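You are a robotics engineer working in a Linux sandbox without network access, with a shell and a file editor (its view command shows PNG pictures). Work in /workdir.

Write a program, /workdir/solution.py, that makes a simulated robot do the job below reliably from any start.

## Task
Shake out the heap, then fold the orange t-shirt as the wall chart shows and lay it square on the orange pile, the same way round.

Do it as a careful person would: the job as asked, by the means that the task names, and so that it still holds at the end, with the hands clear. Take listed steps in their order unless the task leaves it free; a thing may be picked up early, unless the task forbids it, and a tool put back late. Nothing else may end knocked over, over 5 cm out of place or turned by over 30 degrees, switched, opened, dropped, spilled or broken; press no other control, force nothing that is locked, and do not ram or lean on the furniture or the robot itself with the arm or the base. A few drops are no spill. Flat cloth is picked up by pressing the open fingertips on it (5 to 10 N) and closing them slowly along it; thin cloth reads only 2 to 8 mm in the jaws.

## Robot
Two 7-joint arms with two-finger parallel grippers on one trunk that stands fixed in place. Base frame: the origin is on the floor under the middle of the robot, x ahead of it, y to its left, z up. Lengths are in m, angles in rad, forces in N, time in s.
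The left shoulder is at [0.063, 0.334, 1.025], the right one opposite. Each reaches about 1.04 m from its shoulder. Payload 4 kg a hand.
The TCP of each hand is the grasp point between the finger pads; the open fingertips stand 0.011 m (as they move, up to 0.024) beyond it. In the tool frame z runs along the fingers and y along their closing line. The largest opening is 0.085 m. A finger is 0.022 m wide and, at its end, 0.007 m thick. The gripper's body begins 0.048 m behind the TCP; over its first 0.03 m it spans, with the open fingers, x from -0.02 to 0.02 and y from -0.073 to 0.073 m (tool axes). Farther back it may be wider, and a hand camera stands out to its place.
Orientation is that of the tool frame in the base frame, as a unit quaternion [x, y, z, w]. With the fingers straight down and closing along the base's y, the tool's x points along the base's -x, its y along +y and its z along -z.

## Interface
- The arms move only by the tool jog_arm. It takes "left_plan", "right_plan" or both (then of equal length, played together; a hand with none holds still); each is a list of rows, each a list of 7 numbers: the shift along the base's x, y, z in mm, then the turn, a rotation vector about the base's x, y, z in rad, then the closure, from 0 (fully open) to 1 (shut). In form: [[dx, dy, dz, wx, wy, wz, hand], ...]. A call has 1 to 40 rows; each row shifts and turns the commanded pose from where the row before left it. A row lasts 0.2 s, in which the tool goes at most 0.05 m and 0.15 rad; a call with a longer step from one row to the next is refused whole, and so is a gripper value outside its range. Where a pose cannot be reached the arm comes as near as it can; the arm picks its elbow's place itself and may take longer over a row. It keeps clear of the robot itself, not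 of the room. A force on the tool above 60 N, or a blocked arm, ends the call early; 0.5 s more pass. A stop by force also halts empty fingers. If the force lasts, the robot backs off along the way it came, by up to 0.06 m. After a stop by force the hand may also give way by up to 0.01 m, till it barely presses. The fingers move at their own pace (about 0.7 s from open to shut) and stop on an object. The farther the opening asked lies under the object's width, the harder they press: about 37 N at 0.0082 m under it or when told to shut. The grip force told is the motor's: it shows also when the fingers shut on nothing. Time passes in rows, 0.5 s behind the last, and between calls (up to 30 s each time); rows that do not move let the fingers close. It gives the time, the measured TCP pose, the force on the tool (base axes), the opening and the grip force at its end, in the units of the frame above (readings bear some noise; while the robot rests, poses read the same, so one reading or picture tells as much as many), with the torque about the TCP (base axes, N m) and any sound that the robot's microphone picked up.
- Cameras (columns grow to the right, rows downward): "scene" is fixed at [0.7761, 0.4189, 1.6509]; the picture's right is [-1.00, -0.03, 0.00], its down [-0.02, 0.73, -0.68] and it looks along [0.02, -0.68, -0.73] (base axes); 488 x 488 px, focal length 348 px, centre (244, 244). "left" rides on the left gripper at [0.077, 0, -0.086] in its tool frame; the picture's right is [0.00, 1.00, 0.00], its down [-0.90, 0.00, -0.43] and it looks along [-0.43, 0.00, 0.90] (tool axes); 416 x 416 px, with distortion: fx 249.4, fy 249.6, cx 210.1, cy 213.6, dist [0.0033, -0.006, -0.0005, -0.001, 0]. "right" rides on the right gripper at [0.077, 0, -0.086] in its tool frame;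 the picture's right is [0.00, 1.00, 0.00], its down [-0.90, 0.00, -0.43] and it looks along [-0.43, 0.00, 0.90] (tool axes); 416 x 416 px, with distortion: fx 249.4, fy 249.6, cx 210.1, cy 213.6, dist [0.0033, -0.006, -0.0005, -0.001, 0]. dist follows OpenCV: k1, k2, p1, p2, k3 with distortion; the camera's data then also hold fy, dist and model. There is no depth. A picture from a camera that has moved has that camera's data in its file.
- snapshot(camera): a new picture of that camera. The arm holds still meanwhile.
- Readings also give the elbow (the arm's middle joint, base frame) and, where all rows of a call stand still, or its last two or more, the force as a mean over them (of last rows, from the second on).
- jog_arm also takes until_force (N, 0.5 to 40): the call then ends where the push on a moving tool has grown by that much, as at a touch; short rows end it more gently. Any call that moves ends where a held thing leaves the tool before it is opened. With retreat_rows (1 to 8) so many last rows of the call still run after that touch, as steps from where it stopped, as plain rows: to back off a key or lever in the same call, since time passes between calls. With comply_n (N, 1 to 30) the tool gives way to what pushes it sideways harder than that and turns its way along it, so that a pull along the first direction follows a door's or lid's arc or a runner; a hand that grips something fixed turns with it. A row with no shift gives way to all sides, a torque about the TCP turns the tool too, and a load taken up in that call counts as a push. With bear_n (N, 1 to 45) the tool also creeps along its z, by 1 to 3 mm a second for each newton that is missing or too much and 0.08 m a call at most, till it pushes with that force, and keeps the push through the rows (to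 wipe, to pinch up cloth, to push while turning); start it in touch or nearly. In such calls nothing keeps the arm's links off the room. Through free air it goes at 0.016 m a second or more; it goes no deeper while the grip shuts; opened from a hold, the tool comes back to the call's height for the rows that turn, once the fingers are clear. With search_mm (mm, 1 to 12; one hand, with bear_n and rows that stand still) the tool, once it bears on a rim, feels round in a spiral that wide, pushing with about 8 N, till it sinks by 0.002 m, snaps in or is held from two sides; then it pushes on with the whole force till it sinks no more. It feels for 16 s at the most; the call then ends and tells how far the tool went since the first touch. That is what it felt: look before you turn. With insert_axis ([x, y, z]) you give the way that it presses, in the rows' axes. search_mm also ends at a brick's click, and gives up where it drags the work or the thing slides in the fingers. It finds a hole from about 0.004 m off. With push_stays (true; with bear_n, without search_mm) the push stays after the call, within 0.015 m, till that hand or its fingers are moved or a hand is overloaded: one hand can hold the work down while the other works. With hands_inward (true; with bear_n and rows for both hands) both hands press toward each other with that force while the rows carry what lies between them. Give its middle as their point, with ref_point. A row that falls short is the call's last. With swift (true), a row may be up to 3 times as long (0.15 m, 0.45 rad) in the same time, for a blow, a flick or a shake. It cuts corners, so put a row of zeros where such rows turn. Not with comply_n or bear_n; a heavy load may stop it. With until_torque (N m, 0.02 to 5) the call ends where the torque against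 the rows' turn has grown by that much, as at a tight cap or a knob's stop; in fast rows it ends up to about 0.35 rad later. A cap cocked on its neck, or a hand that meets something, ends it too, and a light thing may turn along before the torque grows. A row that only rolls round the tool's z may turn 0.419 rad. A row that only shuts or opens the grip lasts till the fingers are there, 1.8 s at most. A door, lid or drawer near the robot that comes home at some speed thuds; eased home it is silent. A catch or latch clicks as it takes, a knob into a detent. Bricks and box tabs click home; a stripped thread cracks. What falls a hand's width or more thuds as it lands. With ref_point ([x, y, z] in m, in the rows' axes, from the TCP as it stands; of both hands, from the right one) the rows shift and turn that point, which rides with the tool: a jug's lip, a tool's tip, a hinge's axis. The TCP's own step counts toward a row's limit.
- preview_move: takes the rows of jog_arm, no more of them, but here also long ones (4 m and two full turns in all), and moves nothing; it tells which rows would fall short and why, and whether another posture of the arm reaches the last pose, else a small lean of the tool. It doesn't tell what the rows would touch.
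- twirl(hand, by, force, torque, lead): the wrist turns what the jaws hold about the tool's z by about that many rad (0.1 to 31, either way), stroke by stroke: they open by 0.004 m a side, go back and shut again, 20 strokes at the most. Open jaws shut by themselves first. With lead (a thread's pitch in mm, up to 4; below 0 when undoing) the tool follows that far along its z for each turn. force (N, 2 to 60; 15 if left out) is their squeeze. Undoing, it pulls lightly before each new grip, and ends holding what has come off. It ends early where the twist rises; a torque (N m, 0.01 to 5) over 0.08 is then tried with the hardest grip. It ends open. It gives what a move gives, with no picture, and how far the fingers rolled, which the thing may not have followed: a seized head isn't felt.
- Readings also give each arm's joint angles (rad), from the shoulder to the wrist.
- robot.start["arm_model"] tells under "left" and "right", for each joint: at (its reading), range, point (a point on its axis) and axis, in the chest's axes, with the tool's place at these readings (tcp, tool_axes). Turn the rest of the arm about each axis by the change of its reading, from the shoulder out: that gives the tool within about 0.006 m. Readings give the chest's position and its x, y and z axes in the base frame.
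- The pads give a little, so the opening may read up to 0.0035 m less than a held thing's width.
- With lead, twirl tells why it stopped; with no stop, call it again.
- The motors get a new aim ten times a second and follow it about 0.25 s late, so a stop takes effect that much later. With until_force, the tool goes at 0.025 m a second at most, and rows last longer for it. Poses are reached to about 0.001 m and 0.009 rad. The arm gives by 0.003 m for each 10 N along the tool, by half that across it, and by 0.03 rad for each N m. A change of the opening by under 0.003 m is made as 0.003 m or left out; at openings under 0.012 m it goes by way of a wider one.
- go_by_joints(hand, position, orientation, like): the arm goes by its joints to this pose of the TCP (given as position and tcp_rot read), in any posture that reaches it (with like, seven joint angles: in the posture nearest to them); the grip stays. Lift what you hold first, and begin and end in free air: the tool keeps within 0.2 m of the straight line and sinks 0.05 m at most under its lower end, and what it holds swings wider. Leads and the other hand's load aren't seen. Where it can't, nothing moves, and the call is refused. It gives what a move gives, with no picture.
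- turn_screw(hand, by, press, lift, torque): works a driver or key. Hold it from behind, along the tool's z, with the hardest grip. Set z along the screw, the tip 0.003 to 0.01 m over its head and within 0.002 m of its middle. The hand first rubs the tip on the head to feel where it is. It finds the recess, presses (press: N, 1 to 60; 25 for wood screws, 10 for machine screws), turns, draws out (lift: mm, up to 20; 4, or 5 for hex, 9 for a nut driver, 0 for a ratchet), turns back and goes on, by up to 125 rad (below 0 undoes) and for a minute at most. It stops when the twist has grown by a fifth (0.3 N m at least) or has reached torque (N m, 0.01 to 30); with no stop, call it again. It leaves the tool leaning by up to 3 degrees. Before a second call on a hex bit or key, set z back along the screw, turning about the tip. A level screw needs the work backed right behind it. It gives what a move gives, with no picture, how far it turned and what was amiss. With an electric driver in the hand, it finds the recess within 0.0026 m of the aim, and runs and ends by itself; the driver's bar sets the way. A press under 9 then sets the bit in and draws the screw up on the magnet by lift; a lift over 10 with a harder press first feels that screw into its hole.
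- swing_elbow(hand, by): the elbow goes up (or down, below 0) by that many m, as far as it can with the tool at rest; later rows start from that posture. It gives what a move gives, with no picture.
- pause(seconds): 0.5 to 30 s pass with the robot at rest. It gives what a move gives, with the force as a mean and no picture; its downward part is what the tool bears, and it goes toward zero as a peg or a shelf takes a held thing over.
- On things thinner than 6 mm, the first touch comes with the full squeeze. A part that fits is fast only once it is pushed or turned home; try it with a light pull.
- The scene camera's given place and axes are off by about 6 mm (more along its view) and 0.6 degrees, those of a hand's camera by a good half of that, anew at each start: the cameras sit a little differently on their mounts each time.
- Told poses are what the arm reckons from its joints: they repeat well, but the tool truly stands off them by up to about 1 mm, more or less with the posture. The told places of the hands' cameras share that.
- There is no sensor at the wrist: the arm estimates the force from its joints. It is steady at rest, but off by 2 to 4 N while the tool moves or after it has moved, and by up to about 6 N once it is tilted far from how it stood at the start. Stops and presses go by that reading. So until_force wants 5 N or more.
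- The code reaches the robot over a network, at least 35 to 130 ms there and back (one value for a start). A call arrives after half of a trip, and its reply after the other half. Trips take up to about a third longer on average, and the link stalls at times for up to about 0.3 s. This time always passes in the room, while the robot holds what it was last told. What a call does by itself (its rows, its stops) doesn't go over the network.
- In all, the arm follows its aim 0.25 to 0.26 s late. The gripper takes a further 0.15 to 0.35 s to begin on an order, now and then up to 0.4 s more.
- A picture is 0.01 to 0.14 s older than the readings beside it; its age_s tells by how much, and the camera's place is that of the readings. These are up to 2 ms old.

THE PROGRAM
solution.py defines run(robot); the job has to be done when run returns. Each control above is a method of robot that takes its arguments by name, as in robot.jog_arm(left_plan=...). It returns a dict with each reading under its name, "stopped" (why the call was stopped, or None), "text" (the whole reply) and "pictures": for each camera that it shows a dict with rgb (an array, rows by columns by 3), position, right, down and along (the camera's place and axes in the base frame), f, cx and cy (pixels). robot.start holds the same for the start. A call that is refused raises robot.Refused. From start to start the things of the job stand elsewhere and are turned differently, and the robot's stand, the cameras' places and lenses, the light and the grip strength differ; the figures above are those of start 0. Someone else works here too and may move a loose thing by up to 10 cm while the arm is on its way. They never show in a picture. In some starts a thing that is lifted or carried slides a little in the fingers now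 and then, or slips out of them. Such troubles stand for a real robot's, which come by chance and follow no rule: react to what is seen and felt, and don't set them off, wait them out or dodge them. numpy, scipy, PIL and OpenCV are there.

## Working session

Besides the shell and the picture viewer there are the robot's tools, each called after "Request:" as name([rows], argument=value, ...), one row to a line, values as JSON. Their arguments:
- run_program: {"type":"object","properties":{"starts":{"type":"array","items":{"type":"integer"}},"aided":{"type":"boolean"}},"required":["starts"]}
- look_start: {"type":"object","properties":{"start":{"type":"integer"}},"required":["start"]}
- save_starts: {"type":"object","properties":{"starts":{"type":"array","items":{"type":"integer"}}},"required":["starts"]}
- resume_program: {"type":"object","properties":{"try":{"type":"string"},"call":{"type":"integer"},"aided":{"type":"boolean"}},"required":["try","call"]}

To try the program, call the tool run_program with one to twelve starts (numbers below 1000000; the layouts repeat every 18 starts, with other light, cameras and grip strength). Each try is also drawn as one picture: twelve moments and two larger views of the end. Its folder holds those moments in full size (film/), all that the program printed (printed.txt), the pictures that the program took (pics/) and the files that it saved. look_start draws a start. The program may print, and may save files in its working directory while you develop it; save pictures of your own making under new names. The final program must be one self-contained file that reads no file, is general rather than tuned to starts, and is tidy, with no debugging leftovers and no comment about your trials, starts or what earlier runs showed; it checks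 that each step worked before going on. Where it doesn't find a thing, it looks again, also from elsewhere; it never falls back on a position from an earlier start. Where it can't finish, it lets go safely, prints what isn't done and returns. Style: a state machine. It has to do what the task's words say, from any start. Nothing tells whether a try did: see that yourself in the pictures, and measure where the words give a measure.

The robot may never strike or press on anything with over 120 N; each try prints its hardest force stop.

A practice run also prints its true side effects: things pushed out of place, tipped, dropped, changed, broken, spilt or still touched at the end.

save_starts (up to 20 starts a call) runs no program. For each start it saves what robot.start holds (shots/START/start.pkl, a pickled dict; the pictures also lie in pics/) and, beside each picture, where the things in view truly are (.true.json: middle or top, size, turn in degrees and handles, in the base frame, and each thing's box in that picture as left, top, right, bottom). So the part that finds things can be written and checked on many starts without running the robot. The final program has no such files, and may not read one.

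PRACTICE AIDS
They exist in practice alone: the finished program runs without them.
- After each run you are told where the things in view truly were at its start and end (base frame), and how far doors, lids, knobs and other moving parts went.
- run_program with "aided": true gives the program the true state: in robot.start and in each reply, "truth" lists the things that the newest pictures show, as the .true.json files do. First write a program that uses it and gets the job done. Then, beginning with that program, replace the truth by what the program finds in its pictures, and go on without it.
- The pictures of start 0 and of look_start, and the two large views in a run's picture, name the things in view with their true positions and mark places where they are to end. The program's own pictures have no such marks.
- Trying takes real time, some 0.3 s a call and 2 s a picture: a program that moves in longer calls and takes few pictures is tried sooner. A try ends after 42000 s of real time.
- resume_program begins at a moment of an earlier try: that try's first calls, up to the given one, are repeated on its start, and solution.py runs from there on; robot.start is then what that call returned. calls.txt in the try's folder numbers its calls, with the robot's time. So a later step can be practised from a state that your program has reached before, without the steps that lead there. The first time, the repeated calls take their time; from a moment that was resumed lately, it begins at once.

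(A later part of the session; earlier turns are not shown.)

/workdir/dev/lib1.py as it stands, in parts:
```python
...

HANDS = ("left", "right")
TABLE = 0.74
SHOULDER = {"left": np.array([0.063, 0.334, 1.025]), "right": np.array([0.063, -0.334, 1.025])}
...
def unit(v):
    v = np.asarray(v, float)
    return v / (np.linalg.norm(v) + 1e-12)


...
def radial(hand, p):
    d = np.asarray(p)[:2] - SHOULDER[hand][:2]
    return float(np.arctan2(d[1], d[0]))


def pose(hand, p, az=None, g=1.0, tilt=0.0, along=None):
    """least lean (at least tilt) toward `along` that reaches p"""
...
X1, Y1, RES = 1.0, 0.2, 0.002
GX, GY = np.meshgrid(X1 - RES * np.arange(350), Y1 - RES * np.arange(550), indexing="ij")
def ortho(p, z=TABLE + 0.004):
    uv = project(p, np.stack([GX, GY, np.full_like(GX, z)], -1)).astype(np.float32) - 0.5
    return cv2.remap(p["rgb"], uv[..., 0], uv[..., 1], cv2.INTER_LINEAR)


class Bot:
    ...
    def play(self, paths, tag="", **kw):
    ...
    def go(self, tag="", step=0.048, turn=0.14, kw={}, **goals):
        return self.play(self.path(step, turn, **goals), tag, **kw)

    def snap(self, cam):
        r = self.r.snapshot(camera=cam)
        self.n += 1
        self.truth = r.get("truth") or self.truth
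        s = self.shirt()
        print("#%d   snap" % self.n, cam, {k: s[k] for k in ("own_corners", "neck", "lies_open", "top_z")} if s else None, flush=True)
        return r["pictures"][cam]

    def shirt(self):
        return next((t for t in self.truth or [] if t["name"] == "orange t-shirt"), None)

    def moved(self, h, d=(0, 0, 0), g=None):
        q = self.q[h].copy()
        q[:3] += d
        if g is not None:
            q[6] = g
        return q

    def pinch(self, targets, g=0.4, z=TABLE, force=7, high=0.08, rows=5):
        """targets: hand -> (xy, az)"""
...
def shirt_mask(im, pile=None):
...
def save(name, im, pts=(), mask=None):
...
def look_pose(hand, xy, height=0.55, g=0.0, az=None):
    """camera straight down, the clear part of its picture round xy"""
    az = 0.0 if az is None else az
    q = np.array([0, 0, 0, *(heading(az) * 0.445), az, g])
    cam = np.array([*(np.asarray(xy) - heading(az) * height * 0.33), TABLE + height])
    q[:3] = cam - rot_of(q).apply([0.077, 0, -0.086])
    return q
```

```bash
cd /workdir; ls runs/003_start0; cat > mont.py <<'E'
import sys,glob,cv2,numpy as np
from PIL import Image
# usage: mont.py out width cols files...
out,size,cols=sys.argv[1],int(sys.argv[2]),int(sys.argv[3])
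ims=[]
for f in sys.argv[4:]:
    try: im=np.array(Image.open(f).convert('RGB'))
    except Exception: im=np.zeros((10,20,3),np.uint8)
    h,w=im.shape[:2]; s=size/w
    c=cv2.resize(im,(size,int(h*s)),interpolation=cv2.INTER_CUBIC if s>1 else cv2.INTER_AREA)
    parts=f.split('/'); lab=(parts[1].split('start')[-1]+':' if parts[0]=='runs' else '')+parts[-1][:-4]
    cv2.putText(c,lab,(3,14),0,0.45,(0,0,0),3); cv2.putText(c,lab,(3,14),0,0.45,(255,255,255),1)
    ims.append(c)
while len(ims)%cols: ims.append(np.zeros((5,size,3),np.uint8))
rows=[]
for i in range(0,len(ims),cols):
    H=max(a.shape[0] for a in ims[i:i+cols])
    rows.append(np.hstack([np.vstack([a,np.zeros((H-a.shape[0],size,3),np.uint8)]) for a in ims[i:i+cols]]))
Image.fromarray(np.vstack(rows)).save(out)
E
python3 mont.py tmp/a.png 470 3 runs/003_start{0,1,4,5,2,3}/o{0,1,2}.png; grep -h "pinch$" -A2 runs/003_start0/printed.txt | cut -c1-250; ls -la --time-style=full-iso runs/003_start*/film.png
```

```text
calls.txt
film
film.png
o0.png
o1.png
o2.png
pics
printed.txt
solution.py
#3 [  15.6 real    8.1 sim] to pinch
       r [0.4663, -0.2646, 0.7687] err [0.001 0.001 0.   ] F [0.7, -0.7, 2.0] w 0.0516 q [ 0.1  0.7 -0.   2.   0.1  0.5 -0.2]
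#4 [  96.7 real   11.6 sim] pinch
       r [0.4672, -0.2655, 0.7695] err [0.002 0.    0.001] F [1.6, -0.5, 6.7] w 0.006 q [ 0.1  0.7 -0.   2.   0.1  0.5 -0.2]
#5 [ 200.7 real   15.9 sim] lift
--
#11 [ 369.9 real   30.6 sim] to pinch
       r [0.6446, -0.5802, 0.7662] err [-0.001  0.001 -0.002] F [1.2, 0.6, 1.3] w 0.0512 q [-0.3  1.1  0.3  1.  -0.3  1.1  0.6]
#12 [ 467.6 real   38.9 sim] pinch
       r [0.6459, -0.5783, 0.7666] err [ 0.     0.003 -0.002] F [0.2, 1.4, 7.1] w 0.004 q [-0.3  1.1  0.3  1.  -0.3  1.1  0.6]
#13 [ 516.9 real   43.5 sim] lift
-rw-r--r-- 1 agent agent 1148255 1970-01-01 00:00:00.000000000 +0000 runs/003_start0/film.png
-rw-r--r-- 1 agent agent 1252448 1970-01-01 00:00:00.000000000 +0000 runs/003_start1/film.png
-rw-r--r-- 1 agent agent 1192353 1970-01-01 00:00:00.000000000 +0000 runs/003_start2/film.png
-rw-r--r-- 1 agent agent 1231630 1970-01-01 00:00:00.000000000 +0000 runs/003_start3/film.png
-rw-r--r-- 1 agent agent 1133240 1970-01-01 00:00:00.000000000 +0000 runs/003_start4/film.png
-rw-r--r-- 1 agent agent 1149268 1970-01-01 00:00:00.000000000 +0000 runs/003_start5/film.png
```

View /workdir/tmp/a.png

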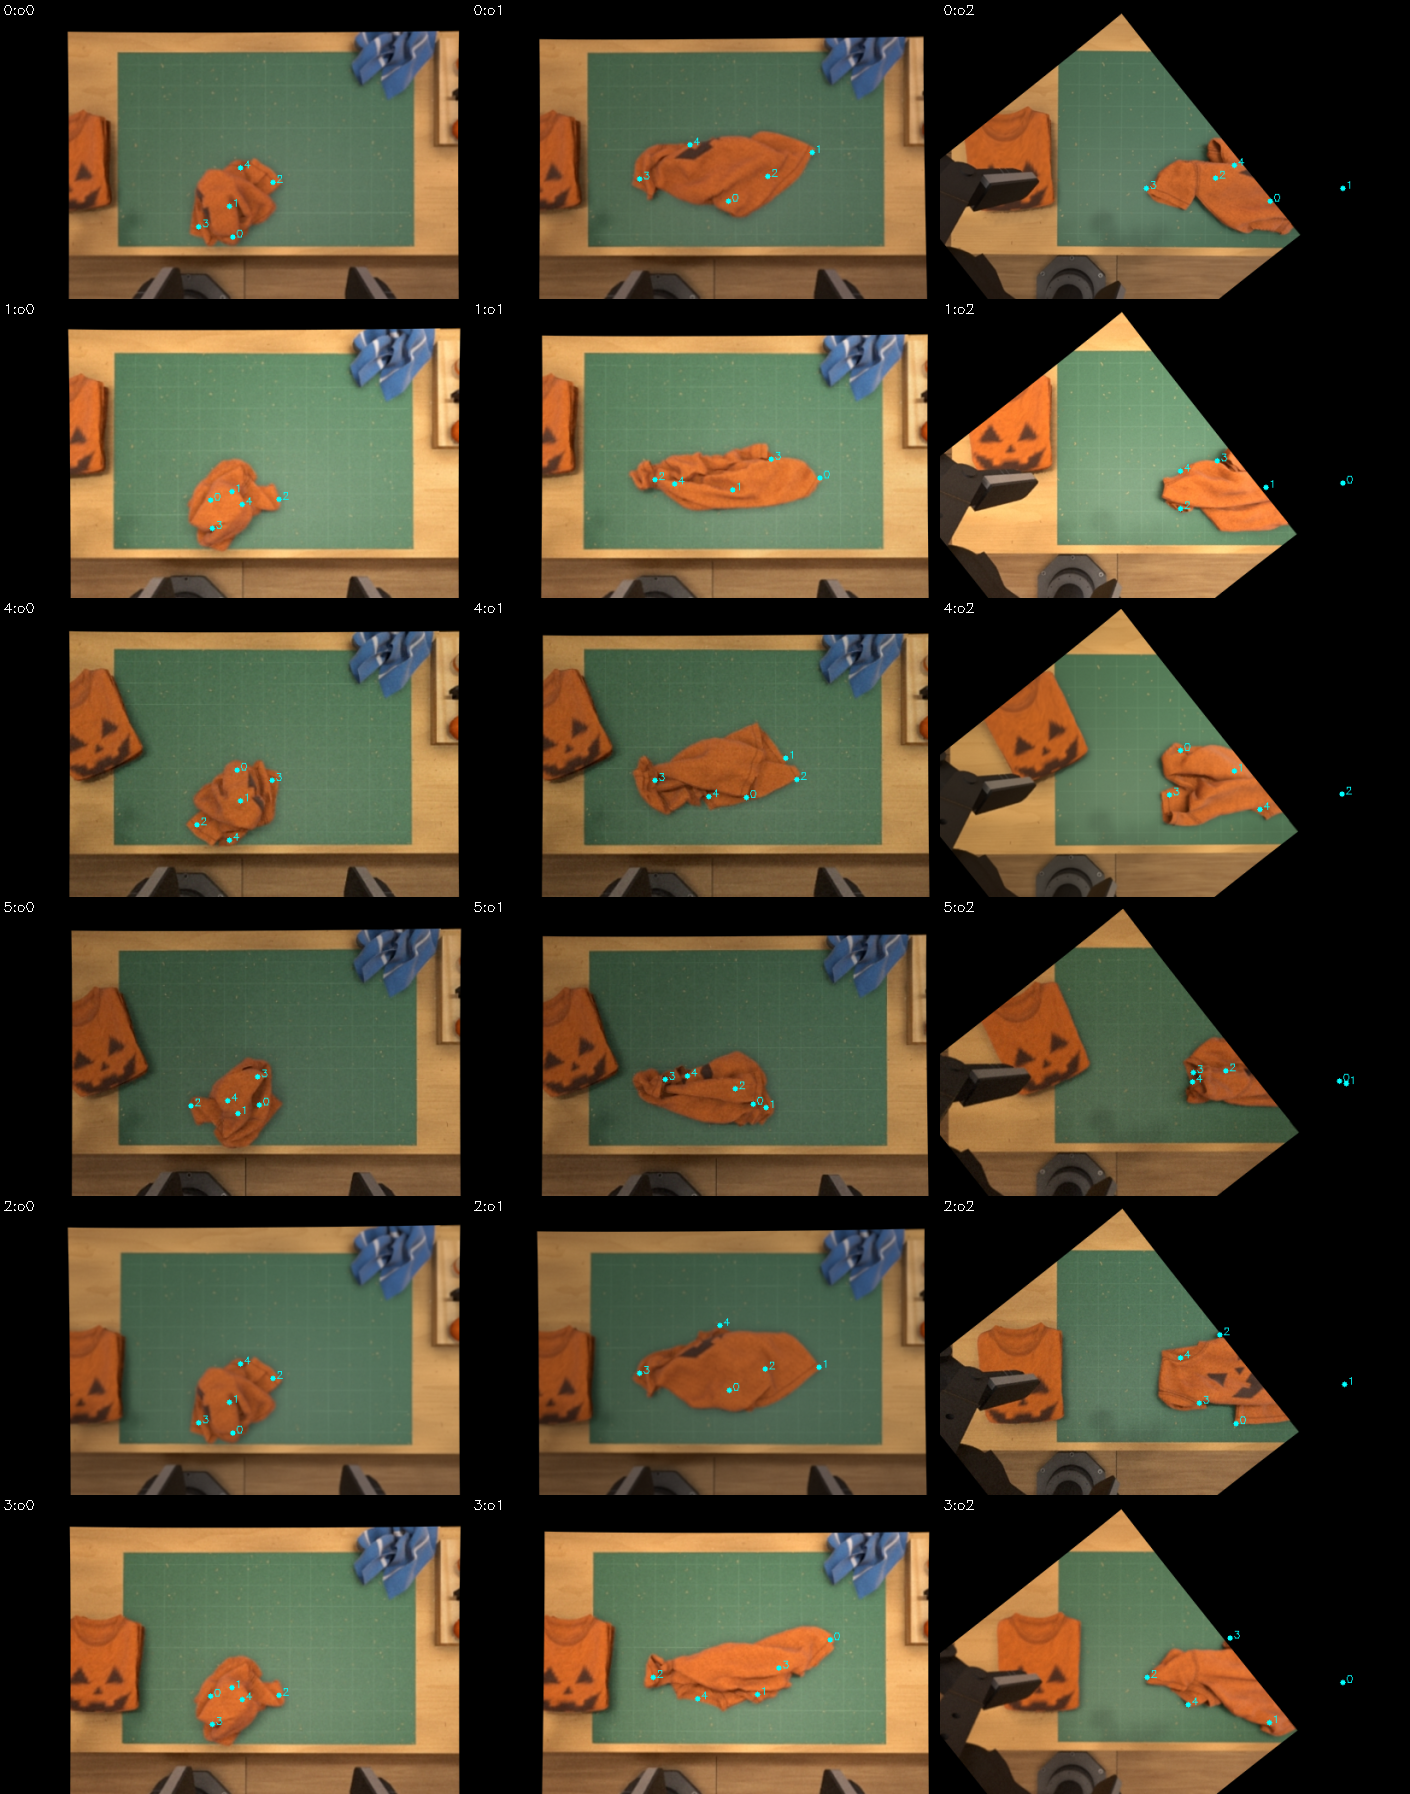

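```bash
cd /workdir; python3 - <<'E'
s=open('dev/lib1.py').read()
s=s.replace('HANDS = ("left", "right")','''_LOG = open("log.txt", "w")
def print(*a, **k):
    _LOG.write(" ".join(str(x) for x in a) + "\\n"); _LOG.flush()
print("wall", time.strftime("%H:%M:%S"))
HANDS = ("left", "right")''',1)
open('dev/lib1.py','w').write(s)
E
cat > dev/e3.py <<'E'

def tip_of(mask, tip, inset=0.018):
    P = np.stack([GX[mask], GY[mask]], -1)
    near = P[np.linalg.norm(P - tip, axis=1) < 0.05]
    return tip + unit(near.mean(0) - tip) * inset


def extreme(mask, direction, inset=0.018):
    P = np.stack([GX[mask], GY[mask]], -1)
    return tip_of(mask, P[np.argmax(P @ direction)], inset)


def shake(b, hands, kind):
    if kind == 0:
        seq = [(0, 0, 0.1), (0, 0, -0.04), (0, 0, 0.1), (0, 0, -0.04), (0, 0, 0.1), (0, 0, -0.04), (0, 0, 0)]
    else:
        seq = [(-0.14, 0, 0), (-0.14, 0, 0), (0, 0, 0), (0.0, 0, 0), (-0.14, 0, 0), (-0.14, 0, 0), (0, 0, 0)]
    b.play({h: [b.moved(h, d) for d in seq] for h in hands}, "shake", swift=True)


def air(hand, p, az, tilt=0.0, g=1.0):
    return pose(hand, p, az, g, tilt, radial(hand, p))


def run(robot):
    b = Bot(robot)
    kind = int(robot.start["pictures"]["scene"]["f"] * 10) % 2
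    print("kind", kind)
    pile = [t for t in robot.start["truth"] if t["name"].startswith("folded")][0]
    LOOK = look_pose("right", (0.64, -0.42))
    park = pose("left", [0.5, 0.02, 0.95], -0.9, 0.4, 0.3)
    def look(name, hand="right"):
        im = ortho(b.snap(hand)); m = shirt_mask(im, pile); s = b.shirt()
        print("area", name, m.sum() * RES * RES, s["lies_open"])
        save(name, im, s["own_corners"] + [s["neck"]])
        return m
    def release(hands):
        b.go("release", **{h: [b.moved(h, g=0.7), b.moved(h, g=0.4), b.moved(h, g=0.4), b.moved(h, g=0.4), b.moved(h, (0, 0, 0.08), g=0.4), LOOK if h == "right" else park] for h in hands})
    b.go("look", right=[LOOK], left=[park])
    m = look("o0")
    P = np.stack([GX[m], GY[m]], -1); c = P.mean(0)
    far = P[np.argmax(np.linalg.norm(P - c, axis=1) - (P[:, 0] < 0.45))]
    b.pinch({"right": (extreme(m, unit(far - c)), 0.0)}, high=0.12)
    b.go("lift", right=[b.moved("right", (0, 0, 0.1)), pose("right", [0.62, -0.24, 1.27], 0.0, tilt=0.6)])
    shake(b, ["right"], kind)
    b.go("lay", right=[pose("right", [0.56, -0.68, 0.775], 0.0)])
    release(["right"])
    m = look("o1")
    A, B = extreme(m, np.array([0, 1.0])), extreme(m, np.array([0, -1.0]))
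    for k in range(2, 5):
        if np.linalg.norm(A - SHOULDER["left"][:2]) > np.linalg.norm(B - SHOULDER["left"][:2]):
            A, B = B, A
        print("pair", A, B)
        b.pinch({"left": (A, radial("left", A)), "right": (B, radial("right", B))})
        d = np.linalg.norm(A - B)
        turn = (-np.pi / 2 - np.arctan2(*(B - A)[::-1]) + np.pi) % (2 * np.pi) - np.pi
        az = {h: b.q[h][5] + turn for h in HANDS}
        def both(x, z, d, tilt):
            mid = min(-0.39, -0.18 - d / 2)
            return {"left": air("left", [x, mid + d / 2, z], az["left"], tilt), "right": air("right", [x, mid - d / 2, z], az["right"], tilt)}
        up = {h: air(h, b.q[h][:3] + [0, 0, 0.2], b.q[h][5]) for h in HANDS}
        g = both(0.66, 1.17, d - 0.01, 0.9)
        b.go("lift", **{h: [up[h], g[h]] for h in HANDS})
        w = (min(0.56, d + 0.2) - d) / 2
        b.go("stretch", kw=dict(until_force=6), left=[b.moved("left", (0, w, 0))], right=[b.moved("right", (0, -w, 0))])
        d = np.linalg.norm(b.q["left"][:3] - b.q["right"][:3])
        print("taut", d, b.last["left_ft_force"], b.last["right_ft_force"])
        d -= 0.015
        g = both(0.66, 1.17, d, 0.9)
        b.go("ease", **{h: [g[h]] for h in HANDS})
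        shake(b, HANDS, kind)
        b.snap("scene")
        g0, g1 = both(0.76, 1.12, d, 1.0), both(0.46, 0.775, d, 0.0)
        b.go("lay", **{h: [g0[h], g1[h]] for h in HANDS})
        ends = [b.q[h][:2].copy() for h in HANDS]
        release(HANDS)
        m = look("o%d" % k)
        if b.shirt()["lies_open"] > 0.88:
            break
        A = extreme(m, np.array([1.0, 0]))
        ends = [extreme(m, unit([-0.5, 1])), extreme(m, unit([-0.5, -1]))]
        if k == 2:
            B = max(ends, key=lambda e: np.linalg.norm(e - A))
        else:
            B = min(ends, key=lambda e: np.linalg.norm(e - A))
        if min(np.linalg.norm(p - SHOULDER["left"][:2]) for p in (A, B)) > 0.92:
            B = ends[0]
    print("wall", time.strftime("%H:%M:%S"))
E
cat dev/lib1.py dev/e3.py > solution.py; cd tmp; python3 -c "
exec(open('../solution.py').read())
import builtins
for p in ([0.76,-0.18,1.12],[0.66,-0.18,1.17],[0.66,-0.18,1.27],[0.46,-0.2,0.775]):
    builtins.print(air('left',p,-0.9,0.9 if p[2]>1 else 0), air('right',[p[0],-0.68,p[2]],-0.9,0.9 if p[2]>1 else 0))
"; cat log.txt
```

```text
[ 0.76       -0.18        1.12        0.72434123 -0.53416269 -0.9
  1.        ] [ 0.76       -0.68        1.12        0.80613773 -0.40017741 -0.9
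  1.        ]
[ 0.66       -0.18        1.17        0.68203899 -0.58721615 -0.9
  1.        ] [ 0.66       -0.68        1.17        0.77867521 -0.4512925  -0.9
  1.        ]
[ 0.66       -0.18        1.27        0.68203899 -0.58721615 -0.9
  1.        ] [ 0.66       -0.68        1.27        0.77867521 -0.4512925  -0.9
  1.        ]
[ 0.46  -0.2    0.775  0.    -0.    -0.9    1.   ] [ 0.46  -0.68   0.775  0.    -0.    -0.9    1.   ]
wall 20:56:14
```

Request:
run_program(starts=[0,1,2,3,4,5,6,7,8,9,10,11], aided=true)

```text
start 0: the program ran to its end; ended at 121 s after 39 calls; force stops 0; side effects: none; picture: runs/004_start0/film.png
truly, at the start (base frame, m): orange t-shirt middle [0.524, -0.341, 0.772], its own corners (two of the hem, then the upper outer ends) [[0.445, -0.345, 0.741], [0.517, -0.336, 0.741], [0.573, -0.439, 0.741], [0.469, -0.264, 0.741]], the middle of its top edge [0.608, -0.363, 0.745], 21% lying open; folded orange t-shirt middle [0.617, 0.025, 0.771], turned -84.0 degrees; folded orange t-shirt middle [0.629, 0.033, 0.75], turned -87.0 degrees
truly, at the end (base frame, m): orange t-shirt middle [0.578, -0.41, 0.746], its own corners (two of the hem, then the upper outer ends) [[0.609, -0.245, 0.741], [0.475, -0.218, 0.773], [0.509, -0.545, 0.748], [0.764, -0.484, 0.741]], the middle of its top edge [0.586, -0.607, 0.742], 72% lying open; folded orange t-shirt middle [0.617, 0.025, 0.771], turned -84.0 degrees; folded orange t-shirt middle [0.629, 0.033, 0.75], turned -87.0 degrees

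start 1: the program ran to its end; ended at 57 s after 19 calls; force stops 0; side effects: none; picture: runs/004_start1/film.png
truly, at the start (base frame, m): orange t-shirt middle [0.521, -0.337, 0.775], its own corners (two of the hem, then the upper outer ends) [[0.528, -0.293, 0.741], [0.548, -0.343, 0.742], [0.531, -0.453, 0.741], [0.463, -0.297, 0.741]], the middle of its top edge [0.52, -0.367, 0.796], 18% lying open; pumpkin lid middle [0.686, -0.865, 0.777], turned -90.0 degrees; folded orange t-shirt middle [0.701, 0.025, 0.771], turned -87.0 degrees
truly, at the end (base frame, m): orange t-shirt middle [0.564, -0.417, 0.744], its own corners (two of the hem, then the upper outer ends) [[0.796, -0.276, 0.744], [0.762, -0.583, 0.75], [0.459, -0.624, 0.748], [0.467, -0.177, 0.746]], the middle of its top edge [0.391, -0.414, 0.74], 90% lying open; folded orange t-shirt middle [0.701, 0.025, 0.771], turned -87.0 degrees; folded orange t-shirt middle [0.712, 0.031, 0.75], turned -89.0 degrees

start 2: the program ran to its end; ended at 129 s after 39 calls; force stops 0; side effects: none; picture: runs/004_start2/film.png
truly, at the start (base frame, m): orange t-shirt middle [0.524, -0.341, 0.772], its own corners (two of the hem, then the upper outer ends) [[0.445, -0.345, 0.741], [0.517, -0.336, 0.741], [0.573, -0.439, 0.741], [0.469, -0.264, 0.741]], the middle of its top edge [0.608, -0.363, 0.745], 21% lying open; folded orange t-shirt middle [0.581, -0.001, 0.771], turned -86.0 degrees; folded orange t-shirt middle [0.593, 0.005, 0.75], turned -89.0 degrees
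truly, at the end (base frame, m): orange t-shirt middle [0.576, -0.394, 0.748], its own corners (two of the hem, then the upper outer ends) [[0.558, -0.293, 0.741], [0.448, -0.281, 0.777], [0.473, -0.542, 0.767], [0.663, -0.404, 0.741]], the middle of its top edge [0.636, -0.561, 0.742], 60% lying open; folded orange t-shirt middle [0.581, -0.001, 0.771], turned -86.0 degrees; folded orange t-shirt middle [0.593, 0.005, 0.75], turned -89.0 degrees

start 3: the program ran to its end; ended at 126 s after 39 calls; force stops 0; side effects: none; picture: runs/004_start3/film.png
truly, at the start (base frame, m): orange t-shirt middle [0.521, -0.337, 0.775], its own corners (two of the hem, then the upper outer ends) [[0.528, -0.293, 0.741], [0.548, -0.343, 0.742], [0.531, -0.452, 0.741], [0.463, -0.297, 0.741]], the middle of its top edge [0.521, -0.366, 0.796], 18% lying open; folded orange t-shirt middle [0.607, -0.037, 0.771], turned -89.0 degrees; folded orange t-shirt middle [0.617, -0.033, 0.75], turned -92.0 degrees
truly, at the end (base frame, m): orange t-shirt middle [0.514, -0.387, 0.746], its own corners (two of the hem, then the upper outer ends) [[0.688, -0.225, 0.745], [0.716, -0.539, 0.746], [0.467, -0.627, 0.749], [0.45, -0.168, 0.757]], the middle of its top edge [0.528, -0.389, 0.746], 67% lying open; folded orange t-shirt middle [0.607, -0.037, 0.771], turned -89.0 degrees; folded orange t-shirt middle [0.617, -0.033, 0.75], turned -92.0 degrees

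start 4: the program ran to its end; ended at 130 s after 39 calls; force stops 0; side effects: none; picture: runs/004_start4/film.png
truly, at the start (base frame, m): orange t-shirt middle [0.518, -0.359, 0.772], its own corners (two of the hem, then the upper outer ends) [[0.597, -0.354, 0.741], [0.525, -0.363, 0.741], [0.469, -0.261, 0.741], [0.573, -0.436, 0.741]], the middle of its top edge [0.434, -0.337, 0.745], 20% lying open; folded orange t-shirt middle [0.695, -0.03, 0.771], turned -64.0 degrees; folded orange t-shirt middle [0.702, -0.025, 0.75], turned -66.0 degrees
truly, at the end (base frame, m): orange t-shirt middle [0.585, -0.377, 0.748], its own corners (two of the hem, then the upper outer ends) [[0.722, -0.589, 0.743], [0.415, -0.582, 0.749], [0.444, -0.266, 0.783], [0.678, -0.357, 0.741]], the middle of its top edge [0.608, -0.204, 0.742], 76% lying open; folded orange t-shirt middle [0.695, -0.03, 0.771], turned -64.0 degrees; folded orange t-shirt middle [0.702, -0.025, 0.75], turned -66.0 degrees

start 5: the program ran to its end; ended at 120 s after 39 calls; force stops 0; side effects: none; picture: runs/004_start5/film.png
truly, at the start (base frame, m): orange t-shirt middle [0.521, -0.363, 0.775], its own corners (two of the hem, then the upper outer ends) [[0.514, -0.407, 0.741], [0.494, -0.357, 0.742], [0.512, -0.247, 0.741], [0.579, -0.402, 0.741]], the middle of its top edge [0.522, -0.333, 0.797], 18% lying open; folded orange t-shirt middle [0.659, -0.035, 0.771], turned -66.0 degrees; folded orange t-shirt middle [0.667, -0.028, 0.75], turned -69.0 degrees
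truly, at the end (base frame, m): orange t-shirt middle [0.56, -0.376, 0.749], its own corners (two of the hem, then the upper outer ends) [[0.677, -0.594, 0.742], [0.496, -0.556, 0.747], [0.461, -0.239, 0.771], [0.629, -0.341, 0.741]], the middle of its top edge [0.58, -0.323, 0.742], 62% lying open; folded orange t-shirt middle [0.659, -0.035, 0.771], turned -66.0 degrees; folded orange t-shirt middle [0.667, -0.028, 0.75], turned -69.0 degrees

start 6: the program ran to its end; ended at 131 s after 39 calls; force stops 0; side effects: none; picture: runs/004_start6/film.png
truly, at the start (base frame, m): orange t-shirt middle [0.524, -0.341, 0.772], its own corners (two of the hem, then the upper outer ends) [[0.445, -0.345, 0.741], [0.517, -0.336, 0.741], [0.573, -0.439, 0.741], [0.469, -0.264, 0.741]], the middle of its top edge [0.608, -0.363, 0.745], 21% lying open; folded orange t-shirt middle [0.61, -0.014, 0.771], turned -74.0 degrees; folded orange t-shirt middle [0.619, -0.002, 0.75], turned -77.0 degrees
truly, at the end (base frame, m): orange t-shirt middle [0.527, -0.416, 0.747], its own corners (two of the hem, then the upper outer ends) [[0.727, -0.562, 0.749], [0.703, -0.256, 0.743], [0.441, -0.197, 0.741], [0.508, -0.537, 0.751]], the middle of its top edge [0.509, -0.426, 0.749], 67% lying open; folded orange t-shirt middle [0.61, -0.014, 0.771], turned -74.0 degrees; folded orange t-shirt middle [0.619, -0.002, 0.75], turned -77.0 degrees

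start 7: the program ran to its end; ended at 118 s after 39 calls; force stops 0; side effects: none; picture: runs/004_start7/film.png
truly, at the start (base frame, m): orange t-shirt middle [0.518, -0.359, 0.772], its own corners (two of the hem, then the upper outer ends) [[0.597, -0.355, 0.741], [0.525, -0.364, 0.741], [0.469, -0.261, 0.741], [0.573, -0.436, 0.741]], the middle of its top edge [0.434, -0.337, 0.745], 20% lying open; folded orange t-shirt middle [0.615, -0.007, 0.771], turned -101.0 degrees; folded orange t-shirt middle [0.625, -0.009, 0.75], turned -103.0 degrees; pumpkin lid middle [0.686, -0.865, 0.777], turned -90.0 degrees
truly, at the end (base frame, m): orange t-shirt middle [0.511, -0.434, 0.749], its own corners (two of the hem, then the upper outer ends) [[0.482, -0.681, 0.75], [0.593, -0.482, 0.764], [0.473, -0.261, 0.767], [0.668, -0.506, 0.759]], the middle of its top edge [0.568, -0.289, 0.747], 51% lying open; folded orange t-shirt middle [0.615, -0.007, 0.771], turned -101.0 degrees; folded orange t-shirt middle [0.625, -0.009, 0.75], turned -103.0 degrees

start 8: the program ran to its end; ended at 120 s after 39 calls; force stops 0; side effects: none; picture: runs/004_start8/film.png
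truly, at the start (base frame, m): orange t-shirt middle [0.521, -0.363, 0.775], its own corners (two of the hem, then the upper outer ends) [[0.514, -0.407, 0.741], [0.494, -0.357, 0.742], [0.512, -0.247, 0.741], [0.579, -0.403, 0.741]], the middle of its top edge [0.522, -0.334, 0.797], 18% lying open; folded orange t-shirt middle [0.632, -0.044, 0.771], turned -101.0 degrees; folded orange t-shirt middle [0.642, -0.046, 0.75], turned -104.0 degrees
truly, at the end (base frame, m): orange t-shirt middle [0.573, -0.382, 0.748], its own corners (two of the hem, then the upper outer ends) [[0.667, -0.616, 0.749], [0.489, -0.554, 0.749], [0.468, -0.242, 0.761], [0.674, -0.341, 0.741]], the middle of its top edge [0.596, -0.259, 0.742], 69% lying open; folded orange t-shirt middle [0.632, -0.044, 0.771], turned -101.0 degrees; folded orange t-shirt middle [0.642, -0.046, 0.75], turned -104.0 degrees

start 9: the program ran to its end; ended at 119 s after 39 calls; force stops 0; side effects: none; picture: runs/004_start9/film.png
truly, at the start (base frame, m): orange t-shirt middle [0.518, -0.359, 0.772], its own corners (two of the hem, then the upper outer ends) [[0.597, -0.355, 0.741], [0.525, -0.364, 0.741], [0.469, -0.261, 0.741], [0.573, -0.436, 0.741]], the middle of its top edge [0.434, -0.337, 0.745], 20% lying open; folded orange t-shirt middle [0.631, -0.025, 0.771], turned -107.0 degrees; folded orange t-shirt middle [0.641, -0.024, 0.75], turned -110.0 degrees
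truly, at the end (base frame, m): orange t-shirt middle [0.582, -0.372, 0.748], its own corners (two of the hem, then the upper outer ends) [[0.711, -0.591, 0.742], [0.472, -0.568, 0.751], [0.462, -0.251, 0.772], [0.678, -0.33, 0.745]], the middle of its top edge [0.584, -0.242, 0.744], 70% lying open; folded orange t-shirt middle [0.631, -0.025, 0.771], turned -107.0 degrees; folded orange t-shirt middle [0.641, -0.024, 0.75], turned -110.0 degrees

start 10: the program ran to its end; ended at 123 s after 39 calls; force stops 0; side effects: none; picture: runs/004_start10/film.png
truly, at the start (base frame, m): orange t-shirt middle [0.521, -0.363, 0.775], its own corners (two of the hem, then the upper outer ends) [[0.514, -0.407, 0.741], [0.494, -0.357, 0.742], [0.512, -0.247, 0.741], [0.579, -0.402, 0.741]], the middle of its top edge [0.522, -0.333, 0.797], 18% lying open; folded orange t-shirt middle [0.628, -0.032, 0.771], turned -110.0 degrees; folded orange t-shirt middle [0.637, -0.029, 0.75], turned -112.0 degrees
truly, at the end (base frame, m): orange t-shirt middle [0.583, -0.357, 0.747], its own corners (two of the hem, then the upper outer ends) [[0.68, -0.596, 0.742], [0.477, -0.486, 0.747], [0.47, -0.224, 0.76], [0.65, -0.331, 0.742]], the middle of its top edge [0.618, -0.198, 0.743], 72% lying open; folded orange t-shirt middle [0.628, -0.032, 0.771], turned -110.0 degrees; folded orange t-shirt middle [0.637, -0.029, 0.75], turned -112.0 degrees

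start 11: the program ran to its end; ended at 116 s after 39 calls; force stops 1, the hardest at 75 N; side effects: none; picture: runs/004_start11/film.png
truly, at the start (base frame, m): orange t-shirt middle [0.524, -0.341, 0.772], its own corners (two of the hem, then the upper outer ends) [[0.445, -0.345, 0.741], [0.517, -0.336, 0.741], [0.573, -0.439, 0.741], [0.469, -0.264, 0.741]], the middle of its top edge [0.608, -0.363, 0.745], 21% lying open; folded orange t-shirt middle [0.681, -0.016, 0.771], turned -100.0 degrees; folded orange t-shirt middle [0.691, -0.019, 0.75], turned -103.0 degrees; pumpkin lid middle [0.686, -0.865, 0.777], turned -90.0 degrees
truly, at the end (base frame, m): orange t-shirt middle [0.538, -0.397, 0.756], its own corners (two of the hem, then the upper outer ends) [[0.506, -0.295, 0.741], [0.486, -0.35, 0.75], [0.607, -0.431, 0.741], [0.581, -0.328, 0.741]], the middle of its top edge [0.652, -0.416, 0.742], 33% lying open; folded orange t-shirt middle [0.681, -0.016, 0.771], turned -100.0 degrees; folded orange t-shirt middle [0.691, -0.019, 0.75], turned -103.0 degrees
```

```bash
cd /workdir; for s in 0 1 2 3 4 5 6 7 8 9 10 11; do echo $s $(grep -h -E "^(wall|kind|taut|area)" runs/004_start$s/log.txt | awk '/^area/{printf "A%.3f/%s ",$3,$4;next}/^taut/{printf "T%.3f ",$2;next}{printf "%s ",$2}'); done; cat > crop.py <<'E'
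import sys,numpy as np,cv2
from PIL import Image
# crop ortho pictures to the mat: crop.py out scale cols files
out,sc,cols=sys.argv[1],float(sys.argv[2]),int(sys.argv[3])
ims=[]
for f in sys.argv[4:]:
    try: im=np.array(Image.open(f).convert('RGB'))[60:325,160:480]
    except Exception: im=np.zeros((265,320,3),np.uint8)
    c=cv2.resize(im,None,fx=sc,fy=sc,interpolation=cv2.INTER_CUBIC if sc>1 else cv2.INTER_AREA)
    parts=f.split('/'); lab=(parts[1].split('start')[-1]+':' if parts[0]=='runs' else '')+parts[-1][:-4]
    cv2.putText(c,lab,(3,14),0,0.45,(0,0,0),3); cv2.putText(c,lab,(3,14),0,0.45,(255,255,255),1)
    ims.append(c)
while len(ims)%cols: ims.append(np.zeros_like(ims[0]))
Image.fromarray(np.vstack([np.hstack(ims[i:i+cols]) for i in range(0,len(ims),cols)])).save(out)
E
python3 crop.py tmp/a.png 1 4 runs/004_start{0,1,2,3,4,5}/o{1,2,3,4}.png;python3 crop.py tmp/b.png 1 4 runs/004_start{6,7,8,9,10,11}/o{1,2,3,4}.png
```

```text
0 20:56:58 1 A0.028/0.21 A0.054/0.38 T0.377 A0.088/0.61 T0.481 A0.073/0.51 T0.363 A0.107/0.72 21:21:17
1 20:56:58 1 A0.026/0.18 A0.041/0.3 T0.452 A0.128/0.9 21:08:28
2 20:56:44 0 A0.027/0.21 A0.053/0.4 T0.408 A0.086/0.62 T0.447 A0.061/0.45 T0.314 A0.083/0.6 21:22:32
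3 20:56:44 0 A0.025/0.18 A0.053/0.4 T0.440 A0.101/0.75 T0.484 A0.071/0.52 T0.441 A0.094/0.67 21:20:02
4 20:56:58 0 A0.027/0.2 A0.065/0.47 T0.433 A0.072/0.5 T0.414 A0.083/0.58 T0.367 A0.112/0.76 21:23:21
5 20:56:58 0 A0.025/0.18 A0.047/0.33 T0.442 A0.081/0.56 T0.444 A0.094/0.65 T0.331 A0.091/0.62 21:22:02
6 20:56:58 0 A0.029/0.21 A0.054/0.38 T0.396 A0.088/0.61 T0.369 A0.106/0.71 T0.374 A0.097/0.67 21:22:40
7 20:56:44 1 A0.025/0.2 A0.052/0.39 T0.414 A0.077/0.55 T0.414 A0.094/0.66 T0.501 A0.071/0.51 21:19:42
8 20:56:56 1 A0.024/0.18 A0.040/0.3 T0.408 A0.075/0.55 T0.432 A0.094/0.66 T0.345 A0.100/0.69 21:21:54
9 20:56:44 1 A0.025/0.2 A0.050/0.39 T0.435 A0.069/0.51 T0.410 A0.082/0.59 T0.341 A0.099/0.7 21:20:41
10 20:56:44 0 A0.024/0.18 A0.053/0.38 T0.425 A0.064/0.46 T0.374 A0.087/0.61 T0.353 A0.107/0.72 21:23:22
11 20:56:44 1 A0.005/0.21 A0.001/0.33 T0.069 A0.008/0.3 T0.108 A0.006/0.33 T0.260 A0.008/0.33 21:15:57
```

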